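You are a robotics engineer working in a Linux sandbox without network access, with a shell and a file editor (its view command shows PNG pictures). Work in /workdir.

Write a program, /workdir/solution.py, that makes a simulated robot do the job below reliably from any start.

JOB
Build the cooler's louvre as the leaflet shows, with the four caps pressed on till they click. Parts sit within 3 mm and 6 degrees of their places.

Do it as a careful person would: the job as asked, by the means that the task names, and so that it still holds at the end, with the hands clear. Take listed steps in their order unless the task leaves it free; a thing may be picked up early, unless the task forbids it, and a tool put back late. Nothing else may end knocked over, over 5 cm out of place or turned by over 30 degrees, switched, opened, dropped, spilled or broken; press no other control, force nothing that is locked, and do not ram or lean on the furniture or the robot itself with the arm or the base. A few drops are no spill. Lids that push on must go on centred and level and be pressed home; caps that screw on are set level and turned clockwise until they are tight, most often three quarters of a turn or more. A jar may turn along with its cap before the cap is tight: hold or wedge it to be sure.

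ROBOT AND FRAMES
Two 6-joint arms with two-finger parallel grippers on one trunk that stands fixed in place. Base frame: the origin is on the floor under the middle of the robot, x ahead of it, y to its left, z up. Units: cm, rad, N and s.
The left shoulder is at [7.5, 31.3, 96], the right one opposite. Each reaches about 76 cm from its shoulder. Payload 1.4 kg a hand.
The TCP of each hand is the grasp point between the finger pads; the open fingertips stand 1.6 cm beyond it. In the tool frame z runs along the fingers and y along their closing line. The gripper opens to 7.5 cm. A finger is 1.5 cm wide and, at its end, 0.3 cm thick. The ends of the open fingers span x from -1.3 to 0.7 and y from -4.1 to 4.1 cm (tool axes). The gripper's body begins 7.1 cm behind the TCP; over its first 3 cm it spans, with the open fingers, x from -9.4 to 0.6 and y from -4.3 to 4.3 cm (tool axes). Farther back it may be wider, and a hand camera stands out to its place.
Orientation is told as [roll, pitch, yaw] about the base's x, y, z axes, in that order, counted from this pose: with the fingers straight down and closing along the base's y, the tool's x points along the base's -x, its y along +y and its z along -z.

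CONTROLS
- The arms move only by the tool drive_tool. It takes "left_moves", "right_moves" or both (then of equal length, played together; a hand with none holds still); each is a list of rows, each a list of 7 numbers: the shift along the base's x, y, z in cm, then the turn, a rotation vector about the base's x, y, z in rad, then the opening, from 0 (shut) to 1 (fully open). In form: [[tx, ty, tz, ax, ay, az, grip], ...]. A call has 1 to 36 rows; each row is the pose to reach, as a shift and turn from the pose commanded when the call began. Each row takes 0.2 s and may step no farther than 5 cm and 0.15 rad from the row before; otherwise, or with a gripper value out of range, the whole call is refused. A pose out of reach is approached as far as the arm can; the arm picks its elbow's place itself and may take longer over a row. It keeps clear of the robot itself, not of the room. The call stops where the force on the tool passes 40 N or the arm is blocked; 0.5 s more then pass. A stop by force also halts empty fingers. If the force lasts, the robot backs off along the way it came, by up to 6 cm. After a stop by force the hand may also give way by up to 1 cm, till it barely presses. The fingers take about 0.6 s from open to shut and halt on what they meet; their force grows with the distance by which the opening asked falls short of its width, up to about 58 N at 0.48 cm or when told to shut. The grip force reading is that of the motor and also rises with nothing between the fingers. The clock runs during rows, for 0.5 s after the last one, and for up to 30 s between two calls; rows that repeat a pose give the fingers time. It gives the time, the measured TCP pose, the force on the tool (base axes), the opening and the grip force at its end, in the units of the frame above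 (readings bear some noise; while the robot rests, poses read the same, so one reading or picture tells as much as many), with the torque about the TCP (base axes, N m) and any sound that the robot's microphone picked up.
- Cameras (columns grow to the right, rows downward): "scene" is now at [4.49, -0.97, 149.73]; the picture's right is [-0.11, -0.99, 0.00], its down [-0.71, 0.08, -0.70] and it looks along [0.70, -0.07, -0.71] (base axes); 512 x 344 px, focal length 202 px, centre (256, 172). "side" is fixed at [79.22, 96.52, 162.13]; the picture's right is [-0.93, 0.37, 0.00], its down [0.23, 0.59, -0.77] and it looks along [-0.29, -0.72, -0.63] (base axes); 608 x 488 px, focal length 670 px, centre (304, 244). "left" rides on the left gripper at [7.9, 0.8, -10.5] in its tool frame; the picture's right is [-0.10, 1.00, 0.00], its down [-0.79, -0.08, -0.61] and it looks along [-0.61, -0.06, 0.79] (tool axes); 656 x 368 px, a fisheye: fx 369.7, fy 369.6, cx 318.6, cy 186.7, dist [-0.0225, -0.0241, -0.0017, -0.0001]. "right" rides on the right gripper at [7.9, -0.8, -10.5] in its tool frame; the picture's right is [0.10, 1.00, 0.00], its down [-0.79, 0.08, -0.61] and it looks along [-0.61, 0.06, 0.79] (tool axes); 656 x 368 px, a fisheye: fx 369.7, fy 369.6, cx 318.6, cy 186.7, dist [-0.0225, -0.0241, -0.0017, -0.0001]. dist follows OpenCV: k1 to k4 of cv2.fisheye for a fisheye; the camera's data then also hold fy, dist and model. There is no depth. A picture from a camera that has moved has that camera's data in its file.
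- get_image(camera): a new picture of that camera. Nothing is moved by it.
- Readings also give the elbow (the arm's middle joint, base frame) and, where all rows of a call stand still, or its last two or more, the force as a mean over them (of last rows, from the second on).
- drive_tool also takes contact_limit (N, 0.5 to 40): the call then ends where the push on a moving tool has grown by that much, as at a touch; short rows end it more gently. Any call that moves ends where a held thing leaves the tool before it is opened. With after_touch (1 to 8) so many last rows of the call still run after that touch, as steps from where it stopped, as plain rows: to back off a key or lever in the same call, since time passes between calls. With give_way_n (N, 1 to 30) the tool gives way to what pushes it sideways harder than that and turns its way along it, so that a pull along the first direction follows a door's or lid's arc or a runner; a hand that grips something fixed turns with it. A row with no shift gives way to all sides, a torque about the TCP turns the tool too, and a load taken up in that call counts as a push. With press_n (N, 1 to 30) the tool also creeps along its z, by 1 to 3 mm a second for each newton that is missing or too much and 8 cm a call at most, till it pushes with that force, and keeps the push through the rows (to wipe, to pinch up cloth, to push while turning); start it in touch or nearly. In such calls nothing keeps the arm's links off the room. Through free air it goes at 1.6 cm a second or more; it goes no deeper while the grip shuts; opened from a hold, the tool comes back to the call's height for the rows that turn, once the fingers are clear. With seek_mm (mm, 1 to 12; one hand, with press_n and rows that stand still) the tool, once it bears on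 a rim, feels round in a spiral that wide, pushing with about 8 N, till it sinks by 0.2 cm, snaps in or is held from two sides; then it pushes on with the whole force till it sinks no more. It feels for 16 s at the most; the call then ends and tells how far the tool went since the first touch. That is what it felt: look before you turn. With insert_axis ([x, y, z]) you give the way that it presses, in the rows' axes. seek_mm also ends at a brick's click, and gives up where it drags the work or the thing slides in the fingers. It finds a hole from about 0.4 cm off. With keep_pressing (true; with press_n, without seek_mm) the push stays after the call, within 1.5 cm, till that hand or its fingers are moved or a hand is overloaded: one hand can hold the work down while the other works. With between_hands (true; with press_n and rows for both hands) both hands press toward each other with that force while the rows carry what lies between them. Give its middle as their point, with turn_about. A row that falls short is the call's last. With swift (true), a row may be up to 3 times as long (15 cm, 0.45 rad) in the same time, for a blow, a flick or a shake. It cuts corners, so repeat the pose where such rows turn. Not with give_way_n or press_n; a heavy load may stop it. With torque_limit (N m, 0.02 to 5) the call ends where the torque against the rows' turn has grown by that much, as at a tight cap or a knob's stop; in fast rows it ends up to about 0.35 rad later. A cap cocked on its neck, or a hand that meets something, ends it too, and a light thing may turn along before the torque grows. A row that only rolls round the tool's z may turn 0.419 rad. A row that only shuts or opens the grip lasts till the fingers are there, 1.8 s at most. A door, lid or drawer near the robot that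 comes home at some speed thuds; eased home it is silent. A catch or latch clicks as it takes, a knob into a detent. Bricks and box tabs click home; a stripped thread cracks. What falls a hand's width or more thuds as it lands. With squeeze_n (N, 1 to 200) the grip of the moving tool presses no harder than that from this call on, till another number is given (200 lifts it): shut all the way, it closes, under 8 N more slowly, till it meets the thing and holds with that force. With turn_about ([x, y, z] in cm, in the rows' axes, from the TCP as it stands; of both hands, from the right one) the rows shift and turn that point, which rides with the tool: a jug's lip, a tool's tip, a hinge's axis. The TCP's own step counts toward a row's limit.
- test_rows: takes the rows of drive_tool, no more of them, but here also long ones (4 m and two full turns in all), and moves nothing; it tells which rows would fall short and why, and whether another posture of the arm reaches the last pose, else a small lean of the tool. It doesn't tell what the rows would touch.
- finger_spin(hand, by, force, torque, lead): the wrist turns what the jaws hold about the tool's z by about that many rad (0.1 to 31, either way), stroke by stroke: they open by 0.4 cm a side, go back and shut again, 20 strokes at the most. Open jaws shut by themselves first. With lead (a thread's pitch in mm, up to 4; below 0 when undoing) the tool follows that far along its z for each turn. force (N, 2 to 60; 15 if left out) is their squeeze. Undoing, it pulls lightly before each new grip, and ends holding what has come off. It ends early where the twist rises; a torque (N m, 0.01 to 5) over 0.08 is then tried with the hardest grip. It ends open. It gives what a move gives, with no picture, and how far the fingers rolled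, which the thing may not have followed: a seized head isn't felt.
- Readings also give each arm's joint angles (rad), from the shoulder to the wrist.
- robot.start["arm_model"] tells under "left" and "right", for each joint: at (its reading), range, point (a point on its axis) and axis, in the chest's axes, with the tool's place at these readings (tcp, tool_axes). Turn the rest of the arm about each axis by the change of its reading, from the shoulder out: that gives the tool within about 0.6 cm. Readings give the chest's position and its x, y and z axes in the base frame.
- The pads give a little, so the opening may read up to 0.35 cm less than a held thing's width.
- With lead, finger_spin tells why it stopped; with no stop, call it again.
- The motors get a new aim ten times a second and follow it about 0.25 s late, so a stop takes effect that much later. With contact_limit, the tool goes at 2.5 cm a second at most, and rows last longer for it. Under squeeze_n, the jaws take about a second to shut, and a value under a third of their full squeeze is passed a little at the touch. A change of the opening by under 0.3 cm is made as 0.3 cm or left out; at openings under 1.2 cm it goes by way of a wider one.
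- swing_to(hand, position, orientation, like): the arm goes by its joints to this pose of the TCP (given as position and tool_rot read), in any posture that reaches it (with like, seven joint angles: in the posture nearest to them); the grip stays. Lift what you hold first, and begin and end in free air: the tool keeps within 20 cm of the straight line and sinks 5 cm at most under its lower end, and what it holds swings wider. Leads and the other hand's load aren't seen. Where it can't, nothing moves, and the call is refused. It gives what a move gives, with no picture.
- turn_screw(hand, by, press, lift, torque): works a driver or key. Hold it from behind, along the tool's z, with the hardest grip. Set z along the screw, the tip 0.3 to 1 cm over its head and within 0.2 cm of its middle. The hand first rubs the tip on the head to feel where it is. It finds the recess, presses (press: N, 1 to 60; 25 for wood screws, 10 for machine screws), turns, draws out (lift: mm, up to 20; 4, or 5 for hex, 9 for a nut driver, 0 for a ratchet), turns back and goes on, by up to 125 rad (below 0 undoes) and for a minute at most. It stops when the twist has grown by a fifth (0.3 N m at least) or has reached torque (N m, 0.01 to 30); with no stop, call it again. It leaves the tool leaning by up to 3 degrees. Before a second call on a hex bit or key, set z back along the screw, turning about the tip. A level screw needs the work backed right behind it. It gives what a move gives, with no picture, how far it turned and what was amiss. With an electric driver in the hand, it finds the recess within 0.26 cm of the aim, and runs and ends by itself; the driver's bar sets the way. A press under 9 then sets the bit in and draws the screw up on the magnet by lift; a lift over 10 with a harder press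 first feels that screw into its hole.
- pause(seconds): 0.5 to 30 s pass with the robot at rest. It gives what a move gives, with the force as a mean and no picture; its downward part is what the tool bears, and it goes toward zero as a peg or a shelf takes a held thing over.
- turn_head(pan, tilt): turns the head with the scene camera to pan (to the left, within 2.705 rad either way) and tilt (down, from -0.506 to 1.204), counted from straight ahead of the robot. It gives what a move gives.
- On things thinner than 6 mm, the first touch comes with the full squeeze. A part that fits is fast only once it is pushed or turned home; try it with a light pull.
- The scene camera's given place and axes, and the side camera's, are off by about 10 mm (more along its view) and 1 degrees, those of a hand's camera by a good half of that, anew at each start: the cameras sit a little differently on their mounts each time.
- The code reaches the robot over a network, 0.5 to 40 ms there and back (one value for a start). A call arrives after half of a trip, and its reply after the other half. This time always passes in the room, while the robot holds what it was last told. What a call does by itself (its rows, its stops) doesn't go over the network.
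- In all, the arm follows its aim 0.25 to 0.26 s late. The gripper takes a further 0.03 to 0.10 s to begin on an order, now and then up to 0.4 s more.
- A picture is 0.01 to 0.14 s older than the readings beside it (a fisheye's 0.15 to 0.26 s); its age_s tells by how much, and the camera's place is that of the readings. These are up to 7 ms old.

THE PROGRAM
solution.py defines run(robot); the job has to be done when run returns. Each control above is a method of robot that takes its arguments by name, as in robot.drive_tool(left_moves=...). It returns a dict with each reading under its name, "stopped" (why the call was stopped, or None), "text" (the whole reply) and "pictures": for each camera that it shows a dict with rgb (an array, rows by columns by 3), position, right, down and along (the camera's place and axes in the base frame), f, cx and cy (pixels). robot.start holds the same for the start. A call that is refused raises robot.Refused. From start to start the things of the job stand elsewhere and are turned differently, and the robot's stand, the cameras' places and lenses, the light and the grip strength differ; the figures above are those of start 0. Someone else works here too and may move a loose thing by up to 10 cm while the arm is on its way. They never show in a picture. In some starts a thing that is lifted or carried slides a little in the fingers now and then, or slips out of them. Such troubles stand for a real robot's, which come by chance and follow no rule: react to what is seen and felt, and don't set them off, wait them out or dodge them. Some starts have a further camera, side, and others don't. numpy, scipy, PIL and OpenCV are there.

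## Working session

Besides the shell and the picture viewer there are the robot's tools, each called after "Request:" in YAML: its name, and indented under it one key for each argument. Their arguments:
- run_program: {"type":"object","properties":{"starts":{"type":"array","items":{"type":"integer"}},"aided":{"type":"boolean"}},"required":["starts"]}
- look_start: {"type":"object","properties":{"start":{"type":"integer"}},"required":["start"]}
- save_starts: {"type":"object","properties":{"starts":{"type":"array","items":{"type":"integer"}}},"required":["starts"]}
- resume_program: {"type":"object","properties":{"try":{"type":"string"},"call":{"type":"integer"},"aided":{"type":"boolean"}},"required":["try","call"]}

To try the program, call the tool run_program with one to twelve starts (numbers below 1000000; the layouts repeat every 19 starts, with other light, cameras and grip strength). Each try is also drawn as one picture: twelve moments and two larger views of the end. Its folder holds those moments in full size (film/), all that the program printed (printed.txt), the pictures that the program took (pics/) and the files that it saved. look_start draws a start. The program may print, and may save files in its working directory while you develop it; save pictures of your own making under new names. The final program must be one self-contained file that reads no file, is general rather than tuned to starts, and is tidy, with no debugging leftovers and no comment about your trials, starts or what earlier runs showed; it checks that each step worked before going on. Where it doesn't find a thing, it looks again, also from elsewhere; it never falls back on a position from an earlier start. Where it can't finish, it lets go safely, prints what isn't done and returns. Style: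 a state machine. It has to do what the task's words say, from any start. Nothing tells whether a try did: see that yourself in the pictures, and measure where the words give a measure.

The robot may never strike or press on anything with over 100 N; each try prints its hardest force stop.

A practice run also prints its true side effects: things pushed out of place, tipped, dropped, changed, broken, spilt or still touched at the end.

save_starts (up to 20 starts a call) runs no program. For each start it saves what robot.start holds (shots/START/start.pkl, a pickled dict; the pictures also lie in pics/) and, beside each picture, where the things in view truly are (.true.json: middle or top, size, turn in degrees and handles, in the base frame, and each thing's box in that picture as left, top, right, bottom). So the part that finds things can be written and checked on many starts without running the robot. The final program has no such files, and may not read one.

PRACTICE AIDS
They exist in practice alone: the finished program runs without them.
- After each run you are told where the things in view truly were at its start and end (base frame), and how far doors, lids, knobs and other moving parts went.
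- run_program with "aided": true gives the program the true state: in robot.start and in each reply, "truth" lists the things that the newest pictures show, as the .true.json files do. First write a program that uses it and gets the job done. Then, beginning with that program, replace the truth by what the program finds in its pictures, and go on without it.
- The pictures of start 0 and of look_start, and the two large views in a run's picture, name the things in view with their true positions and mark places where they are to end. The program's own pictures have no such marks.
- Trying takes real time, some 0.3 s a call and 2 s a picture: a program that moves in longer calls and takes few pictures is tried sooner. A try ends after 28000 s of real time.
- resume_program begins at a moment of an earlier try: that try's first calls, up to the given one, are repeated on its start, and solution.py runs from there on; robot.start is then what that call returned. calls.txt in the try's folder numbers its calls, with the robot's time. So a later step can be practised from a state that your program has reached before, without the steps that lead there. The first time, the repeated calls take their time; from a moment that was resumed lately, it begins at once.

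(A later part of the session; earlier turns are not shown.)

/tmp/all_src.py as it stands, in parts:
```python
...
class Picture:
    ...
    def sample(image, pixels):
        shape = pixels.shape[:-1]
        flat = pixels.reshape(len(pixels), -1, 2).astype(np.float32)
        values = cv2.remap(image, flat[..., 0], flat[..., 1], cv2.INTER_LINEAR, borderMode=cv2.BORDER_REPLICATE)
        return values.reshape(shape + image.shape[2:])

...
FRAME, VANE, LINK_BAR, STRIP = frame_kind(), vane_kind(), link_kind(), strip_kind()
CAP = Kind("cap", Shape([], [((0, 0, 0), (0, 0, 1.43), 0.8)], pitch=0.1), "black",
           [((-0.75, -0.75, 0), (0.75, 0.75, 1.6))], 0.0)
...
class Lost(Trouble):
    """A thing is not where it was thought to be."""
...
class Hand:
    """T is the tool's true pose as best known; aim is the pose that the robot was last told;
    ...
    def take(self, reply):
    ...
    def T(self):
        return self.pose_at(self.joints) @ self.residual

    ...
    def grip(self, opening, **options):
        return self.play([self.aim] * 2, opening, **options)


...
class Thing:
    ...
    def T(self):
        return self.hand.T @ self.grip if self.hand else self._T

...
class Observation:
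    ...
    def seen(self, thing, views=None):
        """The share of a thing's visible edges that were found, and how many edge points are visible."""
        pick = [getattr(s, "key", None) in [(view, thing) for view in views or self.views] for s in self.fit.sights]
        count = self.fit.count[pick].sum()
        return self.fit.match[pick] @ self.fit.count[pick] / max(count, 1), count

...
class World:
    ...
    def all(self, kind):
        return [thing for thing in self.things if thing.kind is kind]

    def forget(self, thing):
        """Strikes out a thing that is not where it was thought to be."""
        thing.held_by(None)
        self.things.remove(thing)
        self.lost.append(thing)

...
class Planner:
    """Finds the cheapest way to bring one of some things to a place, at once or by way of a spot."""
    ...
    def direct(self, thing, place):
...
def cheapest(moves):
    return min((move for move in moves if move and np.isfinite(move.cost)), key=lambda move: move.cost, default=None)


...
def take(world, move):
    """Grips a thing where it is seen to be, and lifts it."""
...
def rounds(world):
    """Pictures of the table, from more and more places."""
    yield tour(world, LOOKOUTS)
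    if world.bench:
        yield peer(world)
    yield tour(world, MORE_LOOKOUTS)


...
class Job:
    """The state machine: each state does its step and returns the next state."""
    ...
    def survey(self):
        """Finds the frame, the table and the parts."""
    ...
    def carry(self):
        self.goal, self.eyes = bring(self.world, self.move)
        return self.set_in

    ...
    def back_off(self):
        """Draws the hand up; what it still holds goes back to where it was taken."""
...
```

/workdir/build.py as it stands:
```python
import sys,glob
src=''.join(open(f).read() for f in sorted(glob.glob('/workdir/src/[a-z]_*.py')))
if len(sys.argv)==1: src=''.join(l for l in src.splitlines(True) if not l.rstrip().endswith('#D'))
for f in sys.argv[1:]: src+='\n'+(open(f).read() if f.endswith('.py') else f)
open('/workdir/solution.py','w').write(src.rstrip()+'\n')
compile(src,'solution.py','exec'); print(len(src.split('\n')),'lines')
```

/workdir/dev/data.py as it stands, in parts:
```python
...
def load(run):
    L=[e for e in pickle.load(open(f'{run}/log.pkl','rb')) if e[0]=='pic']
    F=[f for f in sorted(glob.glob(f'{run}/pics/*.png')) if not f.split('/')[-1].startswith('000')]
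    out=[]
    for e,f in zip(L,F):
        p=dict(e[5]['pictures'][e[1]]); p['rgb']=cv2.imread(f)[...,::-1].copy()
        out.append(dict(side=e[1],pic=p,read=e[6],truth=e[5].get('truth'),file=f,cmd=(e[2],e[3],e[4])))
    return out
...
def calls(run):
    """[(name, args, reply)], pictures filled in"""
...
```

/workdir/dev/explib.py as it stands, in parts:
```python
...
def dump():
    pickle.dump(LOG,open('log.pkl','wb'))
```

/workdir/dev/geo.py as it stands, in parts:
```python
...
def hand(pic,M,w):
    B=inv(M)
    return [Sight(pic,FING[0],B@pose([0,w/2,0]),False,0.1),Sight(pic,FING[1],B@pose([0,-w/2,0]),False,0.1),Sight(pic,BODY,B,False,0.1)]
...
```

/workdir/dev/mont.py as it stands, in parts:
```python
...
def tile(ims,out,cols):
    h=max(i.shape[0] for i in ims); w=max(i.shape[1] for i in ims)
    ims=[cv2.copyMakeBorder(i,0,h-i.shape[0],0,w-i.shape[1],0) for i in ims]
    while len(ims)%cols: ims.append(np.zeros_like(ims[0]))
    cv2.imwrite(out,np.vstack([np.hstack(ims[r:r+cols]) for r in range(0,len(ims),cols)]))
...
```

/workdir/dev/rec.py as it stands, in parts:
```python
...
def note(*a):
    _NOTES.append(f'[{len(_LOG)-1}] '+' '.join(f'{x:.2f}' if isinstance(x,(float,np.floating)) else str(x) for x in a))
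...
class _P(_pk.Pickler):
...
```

```bash
cd /workdir && cat dev/core.py dev/dry.py dev/sub.py dev/mont.py dev/zoom.py dev/par.sh; cat dev/replay.py | head -40
```

```text
import glob,sys
_src=''.join(open(f).read() for f in sorted(glob.glob('/workdir/src/[a-z]_*.py')))
open('/tmp/all_src.py','w').write(_src)
exec(compile(_src,'/tmp/all_src.py','exec'))
from data import *
from mont import tile
np.set_printoptions(precision=3,suppress=True,linewidth=200)
def campose(p): 
    R=np.array([p['right'],p['down'],p['along']]).T
    u,s,vt=np.linalg.svd(R)
    return pose(p['position'],u@vt)
def toolpose(r,side): return pose(r[side+'_position'],Rotation.from_euler('xyz',r[side+'_tool_rot']).as_matrix()@DOWN)
def draw(pic,sets,s=2,gamma=0.6,box=None):
    im=cv2.resize((255*(pic.rgb[...,::-1]/255)**gamma).astype(np.uint8),None,fx=s,fy=s,interpolation=cv2.INTER_CUBIC)
    cols=[(0,255,0),(0,0,255),(0,255,255),(255,0,255),(255,255,0),(255,128,0)]
    for k,uv in enumerate(sets):
        for u in uv:
            x,y=np.round((u+0.5)*s-0.5).astype(int)
            if 0<=x<im.shape[1] and 0<=y<im.shape[0]: im[y:y+(s>2)+1,x:x+(s>2)+1]=cols[k%6]
    im=im[::-1,::-1].copy()
    if box: im=im[int(box[1]*s):int(box[3]*s),int(box[0]*s):int(box[2]*s)]
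    return im
def note(*a): pass
def note_look(s): pass
"""the world after a run's survey, by replay (cached in /workdir/keep)"""
from off import *
import os,time
KINDS=(FRAME,VANE,LINK_BAR,STRIP,CAP,STAND,REST,LOUVRE)
class P(pickle.Pickler):
    def persistent_id(s,o): return o.name if isinstance(o,Kind) else None
class U(pickle.Unpickler):
    def persistent_load(s,n): return {k.name:k for k in KINDS}[n]
class Replay:
    class Refused(Exception): pass
    def __init__(s,run): s.L=calls(f'/workdir/runs/{run}'); s.start=s.L[0][2]; s.n=0
    def call(s,**kw): s.n+=1; return s.L[s.n][2]
    drive_tool=get_image=call
def surveyed(run):
    J=Job(Replay(run)); J.survey(); W=J.world
    for h in W.hands: h.robot=h.reply=None; h.first_view.picture._responses={}; h.first_view.picture._likeness={}
    with open(f"/workdir/keep/L{int(run.split('start')[1])%19}.pkl",'wb') as f: P(f).dump(W)
    return W
def layout(k): return U(open(f'/workdir/keep/L{k}.pkl','rb')).load()
def job(W):
    J=Job.__new__(Job); J.world=W; J.shunned=[]; J.seats=seats(W); J.move=None; J.troubles=J.strokes=J.searches=0; return J
def job_at(run,n=10**9,name='choose'):
    import io,core
    kept,jobs=pickle.load(open(f'/workdir/runs/{run}/jobs.pkl','rb')); K={k.name:k for k in KINDS}
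    class V(pickle.Unpickler):
        def persistent_load(s,p):
            if p[0]=='kind': return K[p[1]]
            if p[0]=='grip': return HANDLING[K[p[1]]].grips[p[2]]
            if p[0]=='class': return getattr(core,p[1])
            if p[0]=='bench': b=Bench.__new__(Bench); b.__dict__.update(kept[p[1]]); return b
    J=V(io.BytesIO(jobs[max(k for k in jobs if k[1]==name and k[0]<=n)])).load()
    for h,g in zip(J.world.hands,layout(0).hands): h.first_view=g.first_view
    return J
def old_job(run,n):
    W,V,_=snapshot(run,n); R=Job(Replay(run)); R.survey(); W.bench=R.world.bench; J=job(W); J.seats=R.seats
    for t in W.things:
        if t.seated: t.place=min((s for s in J.seats if s.kind is t.kind),key=lambda s:np.linalg.norm((s.T-t.T)[:3,3]))
    return J
if __name__=='__main__':
  for a in sys.argv[1:]:
    W=surveyed(a) if 'start' in a else layout(a); t0=time.time(); J=job(W); out=[]
    for k in range(30):
        if J.choose()!=J.take: break
        m=J.move; out.append(f"{m.thing.kind.name[0]}{m.hand.side[0].upper()}{m.cost:.1f}"+(f"/{m.grip.lean}" if m.grip.lean else '')+('' if m.place.seat else f"({m.thing.T[0,3]:.0f},{m.thing.T[1,3]:.0f})>"))
        m.thing.T=m.place.T; m.thing.place=m.place
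    print(a,len(W.all(CAP)),*out,'LEFT',len(J.empty_seats()),round(time.time()-t0),flush=True)
def sub(f,a,b,n=1):
    f='/workdir/'+f; s=open(f).read(); assert s.count(a)>=1,(f,a); open(f,'w').write(s.replace(a,b) if n==0 else s.replace(a,b,n))
def cut(f,a,b,new):
    """replaces from a up to (not including) b"""
    f='/workdir/'+f; s=open(f).read(); i=s.index(a); j=s.index(b,i+1) if b else len(s); open(f,'w').write(s[:i]+new+s[j:])
import sys,cv2,numpy as np
def mont(files,out,cols=2,scale=1.0,rot=True,gamma=0.7):
    ims=[]
    for f in files:
        im=cv2.imread(f)
        im=(255*(im/255.)**gamma).astype(np.uint8)
        if rot and im.shape[0]==368: im=im[::-1,::-1].copy()
        im=cv2.resize(im,None,fx=scale,fy=scale,interpolation=cv2.INTER_CUBIC if scale>1 else cv2.INTER_AREA)
        cv2.putText(im,f.split('/')[-1][:-4],(5,15),0,0.5,(0,255,255),1)
        ims.append(im)
    tile(ims,out,cols)
def tile(ims,out,cols):
    h=max(i.shape[0] for i in ims); w=max(i.shape[1] for i in ims)
    ims=[cv2.copyMakeBorder(i,0,h-i.shape[0],0,w-i.shape[1],0) for i in ims]
    while len(ims)%cols: ims.append(np.zeros_like(ims[0]))
    cv2.imwrite(out,np.vstack([np.hstack(ims[r:r+cols]) for r in range(0,len(ims),cols)]))
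if __name__=='__main__':
    mont(sys.argv[3:],'/tmp/m.png',int(sys.argv[1]),float(sys.argv[2]))
from off import *
def zoom(seen,pts,half=22,s=7):
    ims=[]
    for v in seen.views:
        for P in pts:
            c=v.picture.project(apply(inv(seen.tool(v)@v.hand.mount),P))
            if not v.picture.inside(c,0): continue
            x0,y0=np.round(c).astype(int)-half
            raw=cv2.copyMakeBorder((255*(v.picture.rgb[...,::-1]/255)**.7).astype(np.uint8),99,99,99,99,0)[y0+99:y0+99+2*half,x0+99:x0+99+2*half]
            a=cv2.resize(raw,None,fx=s,fy=s,interpolation=cv2.INTER_CUBIC); b=a.copy()
            for x in seen.fit.sights:
                if x.used and x.picture is v.picture:
                    for u in x.pixels(x.outline(seen.fit.sights,5000)[0]):
                        i,j=np.round((u-[x0,y0]+.5)*s-.5).astype(int)
                        if 0<=i<len(a) and 0<=j<len(a): b[j:j+2,i:i+2]=(0,255,0) if x.key[1] is seen.world.frame else (0,0,255)
            ims.append(np.vstack([a[::-1,::-1],b[::-1,::-1]]))
    return ims
if __name__=='__main__':
    ims=[]
    for n in sys.argv[2:]:
        W,V,loose=snapshot(sys.argv[1],int(n)); t=list(loose)[0]; seen=Observation(W,V,loose); T=seen.pose(t)
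        print(n,step_of(inv(W.frame.T)@T))
        pts={STRIP:[(-12.2,0,0),(12.2,0,0)],VANE:[(0,-6.6,1),(0,6.6,1)],LINK_BAR:[(-9.8,0,0),(9.8,0,0)],CAP:[(0,0,0)]}[t.kind]
        ims+=zoom(seen,apply(T,pts))
    tile(ims,'/tmp/m.png',4)
#!/bin/bash
# par.sh script "args1" "args2"
export OMP_NUM_THREADS=1 OPENBLAS_NUM_THREADS=1
python3 $1 $2 > /tmp/a.txt 2>&1 & sleep 1; python3 $1 $3 > /tmp/b.txt 2>&1; wait; tail -q -n ${4:-15} /tmp/a.txt /tmp/b.txt
"""replay.py RUN [solution]: runs a solution against a run's recorded replies"""
import sys,os,shutil
sys.path.insert(0,'/workdir/dev')
from data import calls
run=f'/workdir/runs/{sys.argv[1]}'; L=calls(run)
class R:
    class Refused(Exception): pass
    start=L[0][2]; n=0
    def __getattr__(s,name):
        def f(**kw):
            R.n+=1; e=L[R.n]; assert e[0]==name,(R.n,e[0],name)
            if 'refused' in e[2]: raise R.Refused(e[2]['refused'])
            return e[2]
        return f
d=f'/tmp/replay_{sys.argv[1]}'; os.makedirs(d,exist_ok=True); os.chdir(d)
f=sys.argv[2] if len(sys.argv)>2 else '/workdir/solution.py'
g={}; exec(compile(open(f).read(),f,'exec'),g); g['run'](R())
if not os.path.exists(run+'/snaps.pkl'): shutil.copy('snaps.pkl',run)
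```

```bash
cd /workdir && cat > dev/drop.py <<'E'
# ======== development: lets things fall
import random as _rnd
_R=_rnd.Random(_os.urandom(8)); _ARM={'way':None,'job':None}
_play=Hand.play
def _dropping(self,rows,openings=None,**o):
    if _ARM['way'] is not None and self.load and openings is None:
        P=np.array([self.aim[:3,3]]+[T[:3,3] for T in rows]); d=np.cumsum(np.linalg.norm(np.diff(P,axis=0),axis=1))
        _ARM['calls']-=1
        if d[-1]>=_ARM['way'] or _ARM['calls']<=0:
            k=min(int(np.searchsorted(d,_ARM['way'])),len(rows)-1); _ARM['way']=None
            if k==len(rows)-1 and len(rows)>12: k=_R.randrange(2,len(rows)-6)
            part=list(rows[:k+3])
            while len(part)<k+3: part.append(part[-1])
            _play(self,part,[0.0]*k+[self.width+0.7]*3); self.aim=self.aim; _play(self,[self.aim]*2,self.width+0.3); _play(self,[self.aim]*2,0.0)
            note('DROP',self.load.kind.name,self.load.T[:3,3],self.width); print('drop',self.load.kind.name,len(_LOG)-1,'height %.0f'%(self.load.T[2,3]-_ARM['job'].world.table))
            if self.width<0.1: raise Lost(self.load,'slipped out of the fingers')
            return True
        _ARM['way']-=d[-1]
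    return _play(self,rows,openings,**o)
Hand.play=_dropping
def _arm(J,way=None): _ARM.update(way=way or 1.5+_R.expovariate(1/11),calls=2,job=J)
E
cat > dev/drops_data.py <<'E'
def _run(robot):
    J=Job(robot); J.survey(); W=J.world
    for kinds in ([VANE,CAP,STRIP,VANE],[LINK_BAR,VANE,CAP,STRIP]):
      for kind in kinds:
        seat=_R.choice([s for s in J.seats if s.kind is kind])
        m=cheapest(Planner(W,[]).direct(t,seat) for t in _R.sample(W.all(kind),min(3,len(W.all(kind)))))
        if not m or m.cost>7: m=cheapest(Planner(W,[]).direct(t,s) for t in W.all(kind) for s in J.seats if s.kind is kind)
        if not m or m.cost>7: continue
        J.move=m; note('MOVE',kind.name,m.hand.side,m.cost,'lean',m.grip.lean,m.thing.T[:2,3]); _arm(J)
        try:
            take(W,m); J.carry(); print('not dropped'); return
        except Lost as e:
            W.forget(m.thing); J.back_off()
        except Trouble as e:
            print(' ',e); J.back_off()
      J.move=None; b=_io.BytesIO(); _P(b).dump(J); _JOBS[len(_LOG)-1,'choose']=b.getvalue(); print('tour',len(_LOG)-1)
      for views in rounds(W): pass
      robot.get_image(camera='scene')
E
python3 build.py dev/rec.py dev/drop.py dev/drops_data.py
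```

```text
2468 lines
```

Request:
run_program:
  starts: [0,1,2,3,4,5,6,8]
  aided: true

```text
start 0: the program ran to its end; ended at 477 s after 204 calls; force stops 0; side effects: none; picture: runs/032_start0/film.png
truly, at the start (base frame, cm): vane middle [46.5, 36.9, 76.0], turned -62.0 degrees; vane middle [47.8, 34.4, 76.0], turned -62.0 degrees; vane middle [49.1, 31.9, 76.0], turned -62.0 degrees; vane middle [50.4, 29.5, 76.0], turned -62.0 degrees; vane middle [51.7, 27.0, 76.0], turned -62.0 degrees; vane middle [53.0, 24.5, 76.0], turned -62.0 degrees; vane middle [54.3, 22.0, 76.0], turned -62.0 degrees; vane middle [55.6, 19.6, 76.0], turned -62.0 degrees; link bar middle [40.4, -37.5, 75.8], turned 104.0 degrees; keeper strip middle [53.1, -31.7, 75.4], turned -98.0 degrees; keeper strip middle [58.5, -32.5, 75.4], turned -98.0 degrees; press cap middle [71.9, -31.8, 74.5], turned -5.0 degrees; press cap middle [44.6, -13.8, 74.5], turned -159.0 degrees; press cap middle [67.7, -20.5, 74.5], turned 95.0 degrees; press cap middle [64.1, -18.9, 74.5], turned 177.0 degrees; strip rest middle [55.8, -32.1, 74.3], turned -98.0 degrees
truly, at the end (base frame, cm): vane middle [46.1, 36.9, 76.0], turned -62.0 degrees; vane middle [47.6, 34.4, 76.0], turned -62.0 degrees; vane middle [49.0, 32.0, 76.0], turned -62.0 degrees; vane middle [60.9, 17.7, 74.2], turned 118.0 degrees; vane middle [51.6, 27.1, 76.0], turned -62.0 degrees; vane middle [52.9, 24.6, 76.0], turned -62.0 degrees; vane middle [54.1, 22.3, 76.0], turned -62.0 degrees; vane middle [55.5, 19.8, 76.0], turned -62.0 degrees; link bar middle [45.9, -33.9, 74.3], turned 112.0 degrees; keeper strip middle [51.6, -30.5, 74.9], turned -87.0 degrees; keeper strip middle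 [57.9, -31.6, 75.4], turned -101.0 degrees; press cap middle [71.9, -31.8, 74.5], turned -5.0 degrees; press cap middle [38.6, -11.6, 74.5], turned -157.0 degrees; press cap middle [67.7, -20.5, 74.5], turned 95.0 degrees; press cap middle [64.1, -18.9, 74.5], turned 177.0 degrees; vane stand middle [51.0, 28.3, 74.4], turned -62.0 degrees
drop vane 29 height 9
  the cap does not show under the hand
drop keeper strip 46 height 10
drop vane 57 height 4
tour 59
drop link bar 120 height 10
drop vane 133 height 10
  the cap does not show under the hand
drop keeper strip 151 height 10
tour 153

start 1: the program ran to its end; ended at 544 s after 223 calls; force stops 0; side effects: none; picture: runs/032_start1/film.png
truly, at the start (base frame, cm): vane middle [45.8, 55.8, 76.9], turned -88.0 degrees; vane middle [45.9, 53.0, 76.9], turned -88.0 degrees; vane middle [46.0, 50.2, 76.9], turned -88.0 degrees; vane middle [46.1, 47.4, 76.9], turned -88.0 degrees; vane middle [46.2, 44.6, 76.9], turned -88.0 degrees; vane middle [46.3, 41.8, 76.9], turned -88.0 degrees; vane middle [46.4, 39.0, 76.9], turned -88.0 degrees; vane middle [46.5, 36.2, 76.9], turned -88.0 degrees; link bar middle [44.0, -16.2, 76.7], turned -107.0 degrees; keeper strip middle [56.6, -23.9, 76.3], turned -76.0 degrees; keeper strip middle [61.9, -22.6, 76.3], turned -76.0 degrees; press cap middle [37.3, -19.5, 75.4], turned -93.0 degrees; press cap middle [74.3, -11.1, 75.4], turned -155.0 degrees; press cap middle [69.4, -29.4, 75.4], turned -170.0 degrees; vane stand middle [46.2, 46.0, 75.4], turned -88.0 degrees; strip rest middle [59.2, -23.2, 75.2], turned -76.0 degrees
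truly, at the end (base frame, cm): vane middle [45.8, 55.7, 76.9], turned -88.0 degrees; vane middle [45.9, 52.9, 76.9], turned -88.0 degrees; vane middle [46.0, 50.1, 76.9], turned -88.0 degrees; vane middle [46.1, 47.3, 76.9], turned -88.0 degrees; vane middle [46.2, 44.5, 76.9], turned -88.0 degrees; vane middle [45.9, 41.7, 76.9], turned -88.0 degrees; vane middle [46.4, 39.1, 76.9], turned -88.0 degrees; vane middle [52.6, 9.0, 78.7], turned -99.0 degrees; link bar middle [51.7, 3.4, 79.8], turned -92.0 degrees; keeper strip middle [58.3, -23.4, 76.5], turned -76.0 degrees; keeper strip middle [62.8, -22.4, 76.3], turned -76.0 degrees; press cap middle [37.1, -19.3, 75.4], turned -91.0 degrees; press cap middle [74.3, -11.1, 75.4], turned -155.0 degrees; press cap middle [68.8, -30.6, 75.4], turned 172.0 degrees; press cap middle [64.8, 1.6, 75.4], turned 90.0 degrees; vane stand middle [46.1, 45.9, 75.4], turned -88.0 degrees
drop vane 29 height 12
drop cap 41 height 8
drop keeper strip 55 height 12
drop vane 70 height 13
tour 72
drop link bar 133 height 8
drop vane 146 height 8
drop cap 159 height 5
drop keeper strip 170 height 5
tour 172

start 2: the program ran to its end; ended at 506 s after 219 calls; force stops 0; side effects: none; picture: runs/032_start2/film.png
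truly, at the start (base frame, cm): vane middle [55.1, 33.2, 75.7], turned -82.0 degrees; vane middle [55.5, 30.4, 75.7], turned -82.0 degrees; vane middle [55.9, 27.7, 75.7], turned -82.0 degrees; vane middle [56.3, 24.9, 75.7], turned -82.0 degrees; vane middle [56.7, 22.1, 75.7], turned -82.0 degrees; vane middle [57.1, 19.3, 75.7], turned -82.0 degrees; vane middle [57.5, 16.6, 75.7], turned -82.0 degrees; vane middle [57.9, 13.8, 75.7], turned -82.0 degrees; link bar middle [44.1, -29.8, 75.5], turned -96.0 degrees; keeper strip middle [54.7, -40.9, 75.1], turned -90.0 degrees; keeper strip middle [60.1, -40.9, 75.1], turned -90.0 degrees; press cap middle [74.1, -23.7, 74.2], turned -151.0 degrees; press cap middle [52.2, -21.7, 74.2], turned -174.0 degrees; press cap middle [49.4, -31.0, 74.2], turned -56.0 degrees; press cap middle [69.7, -19.2, 74.2], turned 19.0 degrees; strip rest middle [57.4, -40.9, 74.0], turned -90.0 degrees
truly, at the end (base frame, cm): vane middle [54.7, 33.0, 75.7], turned -82.0 degrees; vane middle [55.5, 30.3, 75.7], turned -82.0 degrees; vane middle [55.9, 26.4, 76.6], turned -82.0 degrees; vane middle [56.3, 24.8, 75.7], turned -82.0 degrees; vane middle [56.2, 20.6, 75.5], turned -82.0 degrees; vane middle [57.2, 19.0, 75.7], turned -82.0 degrees; vane middle [57.6, 16.5, 75.7], turned -82.0 degrees; vane middle [58.0, 13.7, 75.7], turned -82.0 degrees; link bar middle [46.4, -30.3, 74.0], turned -82.0 degrees; keeper strip middle [67.3, -12.0, 75.1], turned -99.0 degrees; keeper strip middle [66.9, -18.9, 73.9], turned -91.0 degrees; press cap middle [74.0, -23.7, 74.2], turned -151.0 degrees; press cap middle [52.2, -21.7, 74.2], turned -174.0 degrees; press cap middle [53.1, -28.9, 74.2], turned -58.0 degrees; press cap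 middle [69.7, -19.2, 74.2], turned 19.0 degrees; strip rest middle [57.4, -40.9, 74.0], turned -90.0 degrees
drop vane 29 height 9
drop cap 43 height 10
drop keeper strip 56 height 11
drop vane 68 height 12
tour 70
drop link bar 131 height 11
drop vane 143 height 8
drop cap 154 height 3
drop keeper strip 166 height 11
tour 168

start 3: the program ran to its end; ended at 502 s after 216 calls; force stops 0; side effects: none; picture: runs/032_start3/film.png
truly, at the start (base frame, cm): vane middle [58.4, 26.7, 76.4], turned -127.0 degrees; vane middle [56.8, 24.4, 76.4], turned -127.0 degrees; vane middle [55.1, 22.2, 76.4], turned -127.0 degrees; vane middle [53.4, 19.9, 76.4], turned -127.0 degrees; vane middle [51.8, 17.7, 76.4], turned -127.0 degrees; vane middle [50.1, 15.4, 76.4], turned -127.0 degrees; vane middle [48.4, 13.2, 76.4], turned -127.0 degrees; vane middle [46.8, 10.9, 76.4], turned -127.0 degrees; link bar middle [40.6, -56.8, 76.2], turned 70.0 degrees; keeper strip middle [51.1, -47.7, 75.8], turned -104.0 degrees; keeper strip middle [56.3, -49.0, 75.8], turned -104.0 degrees; press cap middle [45.7, -36.4, 74.9], turned -20.0 degrees; press cap middle [40.4, -13.2, 74.9], turned 58.0 degrees; press cap middle [36.2, -43.5, 74.9], turned -163.0 degrees; press cap middle [64.0, -39.3, 74.9], turned 88.0 degrees; strip rest middle [53.7, -48.4, 74.7], turned -104.0 degrees
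truly, at the end (base frame, cm): vane middle [58.4, 26.6, 76.4], turned -127.0 degrees; vane middle [56.7, 24.4, 76.4], turned -127.0 degrees; vane middle [55.0, 22.1, 76.4], turned -127.0 degrees; vane middle [53.4, 19.9, 76.4], turned -127.0 degrees; vane middle [51.7, 17.6, 76.4], turned -127.0 degrees; vane middle [50.1, 15.3, 76.4], turned -127.0 degrees; vane middle [48.1, 13.3, 76.4], turned -126.0 degrees; vane middle [46.5, 11.0, 76.4], turned -127.0 degrees; link bar middle [48.4, -46.3, 74.7], turned 77.0 degrees; keeper strip middle [51.9, -47.9, 76.0], turned -104.0 degrees; keeper strip middle [56.6, -49.1, 75.8], turned -104.0 degrees; press cap middle [51.7, -35.0, 74.8], turned 104.0 degrees; press cap middle [43.5, -22.8, 74.9], turned 84.0 degrees; press cap middle [36.2, -43.5, 74.9], turned -163.0 degrees; press cap middle [64.0, -39.3, 74.9], turned 88.0 degrees; strip rest middle [53.7, -48.4, 74.7], turned -104.0 degrees
drop vane 27 height 4
drop cap 40 height 12
drop keeper strip 51 height 4
drop vane 62 height 4
tour 64
drop link bar 127 height 8
drop vane 139 height 9
drop cap 151 height 12
drop keeper strip 163 height 12
tour 165

start 4: the program ran to its end; ended at 533 s after 226 calls; force stops 0; side effects: none; picture: runs/032_start4/film.png
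truly, at the start (base frame, cm): vane middle [54.0, 42.9, 76.4], turned -96.0 degrees; vane middle [53.7, 40.1, 76.4], turned -96.0 degrees; vane middle [53.4, 37.3, 76.4], turned -96.0 degrees; vane middle [53.1, 34.6, 76.4], turned -96.0 degrees; vane middle [52.8, 31.8, 76.4], turned -96.0 degrees; vane middle [52.5, 29.0, 76.4], turned -96.0 degrees; vane middle [52.2, 26.2, 76.4], turned -96.0 degrees; vane middle [51.9, 23.4, 76.4], turned -96.0 degrees; link bar middle [38.7, -22.0, 76.2], turned 67.0 degrees; keeper strip middle [47.8, -30.5, 75.8], turned -86.0 degrees; keeper strip middle [53.2, -30.1, 75.8], turned -86.0 degrees; press cap middle [66.8, 0.3, 74.9], turned 141.0 degrees; press cap middle [54.7, -13.0, 74.9], turned 155.0 degrees; press cap middle [37.7, -8.9, 74.9], turned 115.0 degrees; press cap middle [62.6, -30.5, 74.9], turned 71.0 degrees; strip rest middle [50.5, -30.3, 74.7], turned -86.0 degrees
truly, at the end (base frame, cm): vane middle [54.0, 42.9, 76.4], turned -96.0 degrees; vane middle [53.7, 40.1, 76.4], turned -96.0 degrees; vane middle [53.4, 37.3, 76.4], turned -96.0 degrees; vane middle [52.7, 34.6, 76.4], turned -96.0 degrees; vane middle [51.3, 30.5, 76.2], turned -96.0 degrees; vane middle [52.5, 28.7, 76.4], turned -96.0 degrees; vane middle [52.2, 26.1, 76.4], turned -96.0 degrees; vane middle [51.4, 23.5, 76.4], turned -96.0 degrees; link bar middle [40.0, -22.5, 74.7], turned 57.0 degrees; keeper strip middle [46.6, -30.5, 75.8], turned -91.0 degrees; keeper strip middle [53.6, -30.0, 75.8], turned -85.0 degrees; press cap middle [65.6, 1.3, 74.9], turned 143.0 degrees; press cap middle [54.7, -13.0, 74.9], turned 155.0 degrees; press cap middle [35.9, -13.9, 74.9], turned -13.0 degrees; press cap middle [62.6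, -30.5, 74.9], turned 71.0 degrees; strip rest middle [50.5, -30.3, 74.7], turned -86.0 degrees
drop vane 29 height 12
drop cap 40 height 4
drop keeper strip 51 height 5
drop vane 62 height 4
tour 64
drop link bar 128 height 13
drop vane 141 height 12
drop cap 159 height 9
drop keeper strip 173 height 12
tour 175

start 5: the program ran to its end; ended at 586 s after 245 calls; force stops 0; side effects: none; picture: runs/032_start5/film.png
truly, at the start (base frame, cm): vane middle [27.6, 31.3, 75.4], turned -47.0 degrees; vane middle [29.6, 29.2, 75.4], turned -47.0 degrees; vane middle [31.5, 27.2, 75.4], turned -47.0 degrees; vane middle [33.4, 25.2, 75.4], turned -47.0 degrees; vane middle [35.3, 23.1, 75.4], turned -47.0 degrees; vane middle [37.3, 21.1, 75.4], turned -47.0 degrees; vane middle [39.2, 19.1, 75.4], turned -47.0 degrees; vane middle [41.1, 17.0, 75.4], turned -47.0 degrees; link bar middle [58.7, -40.0, 75.2], turned -47.0 degrees; keeper strip middle [64.9, -30.7, 74.8], turned -47.0 degrees; keeper strip middle [68.8, -27.0, 74.8], turned -47.0 degrees; press cap middle [60.2, -47.8, 73.9], turned 130.0 degrees; press cap middle [53.2, -40.5, 73.9], turned 78.0 degrees; press cap middle [39.9, -27.1, 73.9], turned -2.0 degrees; vane stand middle [34.4, 24.1, 73.8], turned -47.0 degrees; louvre frame middle [46.0, -6.3, 76.7], turned -51.0 degrees
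truly, at the end (base frame, cm): vane middle [27.7, 31.2, 75.4], turned -46.0 degrees; vane middle [29.6, 29.1, 75.4], turned -46.0 degrees; vane middle [31.5, 27.1, 75.4], turned -46.0 degrees; vane middle [33.5, 25.1, 75.4], turned -46.0 degrees; vane middle [35.4, 23.1, 75.4], turned -46.0 degrees; vane middle [43.9, -1.9, 76.2], turned 39.0 degrees; vane middle [47.0, -6.9, 75.8], turned 22.0 degrees; vane middle [45.4, -5.1, 76.2], turned 42.0 degrees; link bar middle [58.5, -40.1, 75.2], turned -46.0 degrees; keeper strip middle [66.0, -24.6, 74.8], turned -45.0 degrees; keeper strip middle [69.7, -25.8, 74.8], turned -47.0 degrees; press cap middle [74.8, -25.1, 73.9], turned -94.0 degrees; press cap middle [51.5, -40.1, 73.9], turned 71.0 degrees; press cap middle [40.0, -26.7, 73.9], turned -1.0 degrees; vane stand middle [34.4, 24.1, 73.8], turned -46.0 degrees; louvre leaflet middle [64.7, 23.0, 86.4], turned -48.0 degrees
drop vane 29 height 9
drop cap 41 height 9
drop keeper strip 53 height 11
drop vane 69 height 7
tour 71
drop link bar 131 height 3
drop vane 143 height 7
drop cap 159 height 7
  the fingers can't get at the keeper strip
tour 195

start 6: the program ran to its end; ended at 490 s after 217 calls; force stops 0; side effects: none; picture: runs/032_start6/film.png
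truly, at the start (base frame, cm): vane middle [54.4, 38.4, 76.0], turned -89.0 degrees; vane middle [54.5, 35.6, 76.0], turned -89.0 degrees; vane middle [54.5, 32.8, 76.0], turned -89.0 degrees; vane middle [54.6, 30.0, 76.0], turned -89.0 degrees; vane middle [54.6, 27.2, 76.0], turned -89.0 degrees; vane middle [54.7, 24.4, 76.0], turned -89.0 degrees; vane middle [54.7, 21.6, 76.0], turned -89.0 degrees; vane middle [54.8, 18.8, 76.0], turned -89.0 degrees; link bar middle [43.3, -45.7, 75.8], turned -96.0 degrees; keeper strip middle [56.5, -38.1, 75.4], turned -74.0 degrees; keeper strip middle [61.7, -36.6, 75.4], turned -74.0 degrees; press cap middle [78.2, -32.8, 74.5], turned -69.0 degrees; press cap middle [45.0, -24.0, 74.5], turned 11.0 degrees; press cap middle [68.2, -52.6, 74.5], turned 122.0 degrees; strip rest middle [59.1, -37.4, 74.3], turned -74.0 degrees; vane stand middle [54.6, 28.6, 74.5], turned -89.0 degrees
truly, at the end (base frame, cm): vane middle [54.4, 38.3, 76.0], turned -89.0 degrees; vane middle [54.0, 35.5, 76.0], turned -89.0 degrees; vane middle [54.5, 32.7, 76.0], turned -89.0 degrees; vane middle [57.6, 15.0, 74.0], turned -91.0 degrees; vane middle [55.2, 22.8, 76.2], turned -89.0 degrees; vane middle [54.6, 24.5, 76.0], turned -89.0 degrees; vane middle [54.7, 21.3, 76.0], turned -89.0 degrees; vane middle [54.8, 18.7, 76.0], turned -89.0 degrees; link bar middle [46.4, -45.8, 74.3], turned -94.0 degrees; keeper strip middle [56.2, -36.7, 75.6], turned -66.0 degrees; keeper strip middle [65.7, -27.6, 76.7], turned -73.0 degrees; press cap middle [76.7, -21.8, 74.5], turned 124.0 degrees; press cap middle [78.2, -32.8, 74.5], turned -69.0 degrees; press cap middle [47.1, -21.7, 74.5], turned 12.0 degrees; vane stand middle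 [54.6, 28.5, 74.5], turned -89.0 degrees; strip rest middle [59.0, -37.4, 74.3], turned -74.0 degrees
drop vane 28 height 19
drop cap 40 height 13
drop keeper strip 53 height 10
drop vane 65 height 9
tour 67
drop link bar 127 height 3
drop vane 139 height 12
drop cap 151 height 15
drop keeper strip 164 height 10
tour 166

start 8: the program ran to its end; ended at 509 s after 222 calls; force stops 0; side effects: none; picture: runs/032_start8/film.png
truly, at the start (base frame, cm): vane middle [58.2, 46.3, 77.1], turned -104.0 degrees; vane middle [57.6, 43.6, 77.1], turned -104.0 degrees; vane middle [56.9, 40.9, 77.1], turned -104.0 degrees; vane middle [56.2, 38.1, 77.1], turned -104.0 degrees; vane middle [55.5, 35.4, 77.1], turned -104.0 degrees; vane middle [54.8, 32.7, 77.1], turned -104.0 degrees; vane middle [54.2, 30.0, 77.1], turned -104.0 degrees; vane middle [53.5, 27.3, 77.1], turned -104.0 degrees; link bar middle [44.8, -27.0, 76.9], turned 116.0 degrees; keeper strip middle [52.6, -23.7, 76.5], turned -82.0 degrees; keeper strip middle [57.9, -23.0, 76.5], turned -82.0 degrees; press cap middle [68.1, -27.1, 75.6], turned -3.0 degrees; press cap middle [40.7, -14.1, 75.6], turned -78.0 degrees; press cap middle [72.5, -19.5, 75.6], turned -79.0 degrees; strip rest middle [55.2, -23.4, 75.4], turned -82.0 degrees
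truly, at the end (base frame, cm): vane middle [58.2, 46.2, 77.1], turned -104.0 degrees; vane middle [57.5, 43.5, 77.1], turned -104.0 degrees; vane middle [56.8, 40.8, 77.1], turned -104.0 degrees; vane middle [56.2, 38.1, 77.1], turned -104.0 degrees; vane middle [55.5, 35.3, 77.1], turned -104.0 degrees; vane middle [54.6, 32.6, 77.1], turned -104.0 degrees; vane middle [54.2, 24.3, 76.0], turned -103.0 degrees; vane middle [53.5, 27.4, 77.1], turned -104.0 degrees; link bar middle [41.0, -28.6, 75.4], turned 112.0 degrees; keeper strip middle [54.6, -23.2, 76.5], turned -81.0 degrees; keeper strip middle [50.1, -0.6, 78.4], turned -80.0 degrees; press cap middle [67.1, -20.0, 75.6], turned 2.0 degrees; press cap middle [43.3, -11.9, 75.6], turned -78.0 degrees; press cap middle [72.5, -19.5, 75.6], turned -79.0 degrees; press cap middle [65.8, -12.3, 75.6], turned -35.0 degrees; vane stand middle [55.8, 36.7, 75.6], turned -104.0 degrees
drop vane 29 height 13
drop cap 41 height 10
drop keeper strip 53 height 9
drop vane 67 height 13
tour 69
drop link bar 132 height 8
drop vane 144 height 4
drop cap 156 height 13
drop keeper strip 170 height 12
tour 172
```

```bash
cd /workdir/dev && cat data.py && cat > t55.py <<'E'
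"""truth of dropped things at the end of a run"""
import pickle,sys,glob
for d in sorted(glob.glob(f'/workdir/runs/{sys.argv[1]}*')):
    L=pickle.load(open(d+'/log.pkl','rb')); seen={}
    for name,kw,r in L[-52:]:
        for t in r.get('truth',[]) if name=='get_image' else []:
            seen[t['name'],tuple(round(x) for x in t['centre'])]=t
    print(d[-8:],*[f"{t['name'].split()[-1]}{t['centre']} t{t['tilt']};" for t in seen.values() if t.get('tilt',0)>3 and 'leaflet' not in t['name']])
E
python3 t55.py 032
```

```text
import pickle,glob,json,cv2,numpy as np
def load(run):
    L=[e for e in pickle.load(open(f'{run}/log.pkl','rb')) if e[0]=='pic']
    F=[f for f in sorted(glob.glob(f'{run}/pics/*.png')) if not f.split('/')[-1].startswith('000')]
    out=[]
    for e,f in zip(L,F):
        p=dict(e[5]['pictures'][e[1]]); p['rgb']=cv2.imread(f)[...,::-1].copy()
        out.append(dict(side=e[1],pic=p,read=e[6],truth=e[5].get('truth'),file=f,cmd=(e[2],e[3],e[4])))
    return out
def survey(s): return glob.glob(f'/workdir/runs/00[56]_start{s}')[0]
def truth(s):
    th={}
    for f in sorted(glob.glob(f'/workdir/shots/{s}/pics/*.true.json')):
        for t in json.load(open(f))['things']: th[(t['name'],tuple(t['centre']))]=t
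    for e in pickle.load(open(f'{survey(s)}/log.pkl','rb')):
        for t in e[5].get('truth') or []: th[(t['name'],tuple(t['centre']))]=t
    names={}
    for (n,c),t in th.items(): names.setdefault(n,[]).append(t)
    return names
def calls(run):
    """[(name, args, reply)], pictures filled in"""
    L=pickle.load(open(f'{run}/log.pkl','rb'))
    F=[f for f in sorted(glob.glob(f'{run}/pics/*.png')) if not f.split('/')[-1].startswith('000')]
    k=0
    for name,kw,r in L:
        for c,p in r.get('pictures',{}).items():
            f=f'{run}/pics/000_{c}.png' if name=='start' else F[k]
            k+=name!='start'
            p['rgb']=cv2.imread(f)[...,::-1].copy(); p['file']=f
    return L
2_start0 vane[60.9, 17.7, 74.2] t95; vane[54.1, 22.3, 76.0] t10; vane[55.5, 19.8, 76.0] t10; bar[45.9, -33.9, 74.3] t90;
2_start1 vane[46.4, 39.1, 76.9] t11; vane[52.6, 9.0, 78.7] t67; bar[51.7, 3.4, 79.8] t14; strip[58.3, -23.4, 76.5] t90; cap[68.8, -30.6, 75.4] t87;
2_start2 vane[56.2, 20.6, 75.5] t68; vane[57.2, 19.0, 75.7] t11; bar[46.4, -30.3, 74.0] t90; strip[67.3, -12.0, 75.1] t90;
2_start3 bar[48.4, -46.3, 74.7] t90; strip[51.9, -47.9, 76.0] t90; cap[51.7, -35.0, 74.8] t87;
2_start4 vane[51.3, 30.5, 76.2] t68; vane[52.5, 28.7, 76.4] t11; bar[40.0, -22.5, 74.7] t90; cap[35.9, -13.9, 74.9] t87;
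2_start5 vane[43.9, -1.9, 76.2] t90; vane[45.4, -5.1, 76.2] t85; strip[66.0, -24.6, 74.8] t180; vane[47.0, -6.9, 75.8] t77;
2_start6 vane[57.6, 15.0, 74.0] t87; vane[55.2, 22.8, 76.2] t56; vane[54.6, 24.5, 76.0] t10; vane[54.7, 21.3, 76.0] t11; bar[46.4, -45.8, 74.3] t90; strip[56.2, -36.7, 75.6] t90; strip[65.7, -27.6, 76.7] t88;
2_start8 vane[54.2, 24.3, 76.0] t64; vane[53.5, 27.4, 77.1] t11; bar[41.0, -28.6, 75.4] t90; strip[54.6, -23.2, 76.5] t180; strip[50.1, -0.6, 78.4] t11;
```

```bash
cd /workdir/dev && cat > t56.py <<'E'
"""crops of dropped things at the end of a run"""
import sys,glob,cv2,numpy as np
from data import calls
from mont import tile
ims=[]
for d in sorted(glob.glob(f'/workdir/runs/{sys.argv[1]}*')):
    L=calls(d); seen={}
    for name,kw,r in L[-52:-1]:
        for t in r.get('truth',[]) if name=='get_image' else []:
            if sys.argv[2] in t['name'] and 12<t['tilt']<170 or t['name']=='keeper strip'==sys.argv[2] and t['centre'][2]>78:
                seen.setdefault(tuple(round(x) for x in t['centre']),[]).append((t,r['pictures'][kw['camera']]))
    for k,v in seen.items():
        if not ims: print(v[0][0])
        def box(t,p):
            import json
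            for u in json.load(open(p['file'][:-4]+'.true.json'))['things'] if 'box' not in t else [t]:
                if u['centre']==t['centre']: return u['box']
        def proj(t,p):
            R=np.array([p['right'],p['down'],p['along']]); q=R@(np.array(t['centre'])-p['position']); a=np.arctan2(np.hypot(*q[:2]),q[2])
            return q[:2]/np.hypot(*q[:2])*a*p['f']+[p['cx'],p['cy']],np.linalg.norm(q)
        v=[(proj(t,p),t,p) for t,p in v]; v=[x for x in v if 60<x[0][0][0]<600 and 40<x[0][0][1]<200] or v
        (u,dist),t,p=min(v,key=lambda x:x[0][1]); h=int(float(sys.argv[3])*370/dist)
        im=cv2.copyMakeBorder(p['rgb'][...,::-1],400,400,400,400,0)[int(u[1])+400-h*3//4:int(u[1])+400+h*3//4,int(u[0])+400-h:int(u[0])+400+h]
        im=cv2.resize((255*(im/255)**.7).astype(np.uint8),(400,300),interpolation=cv2.INTER_CUBIC)[::-1,::-1].copy()
        cv2.putText(im,f"{d[-6:]} t{t['tilt']}",(5,15),0,.5,(0,255,255)); ims.append(im)
tile(ims,'/tmp/m.png',4)
E
python3 t56.py 032 vane 13
```

```text
{'name': 'vane', 'centre': [60.9, 17.7, 74.2], 'size': [0.5, 16.2, 3.4], 'yaw': 118.0, 'tilt': 95, 'foot_top_z': [73.6, 74.8]}
```

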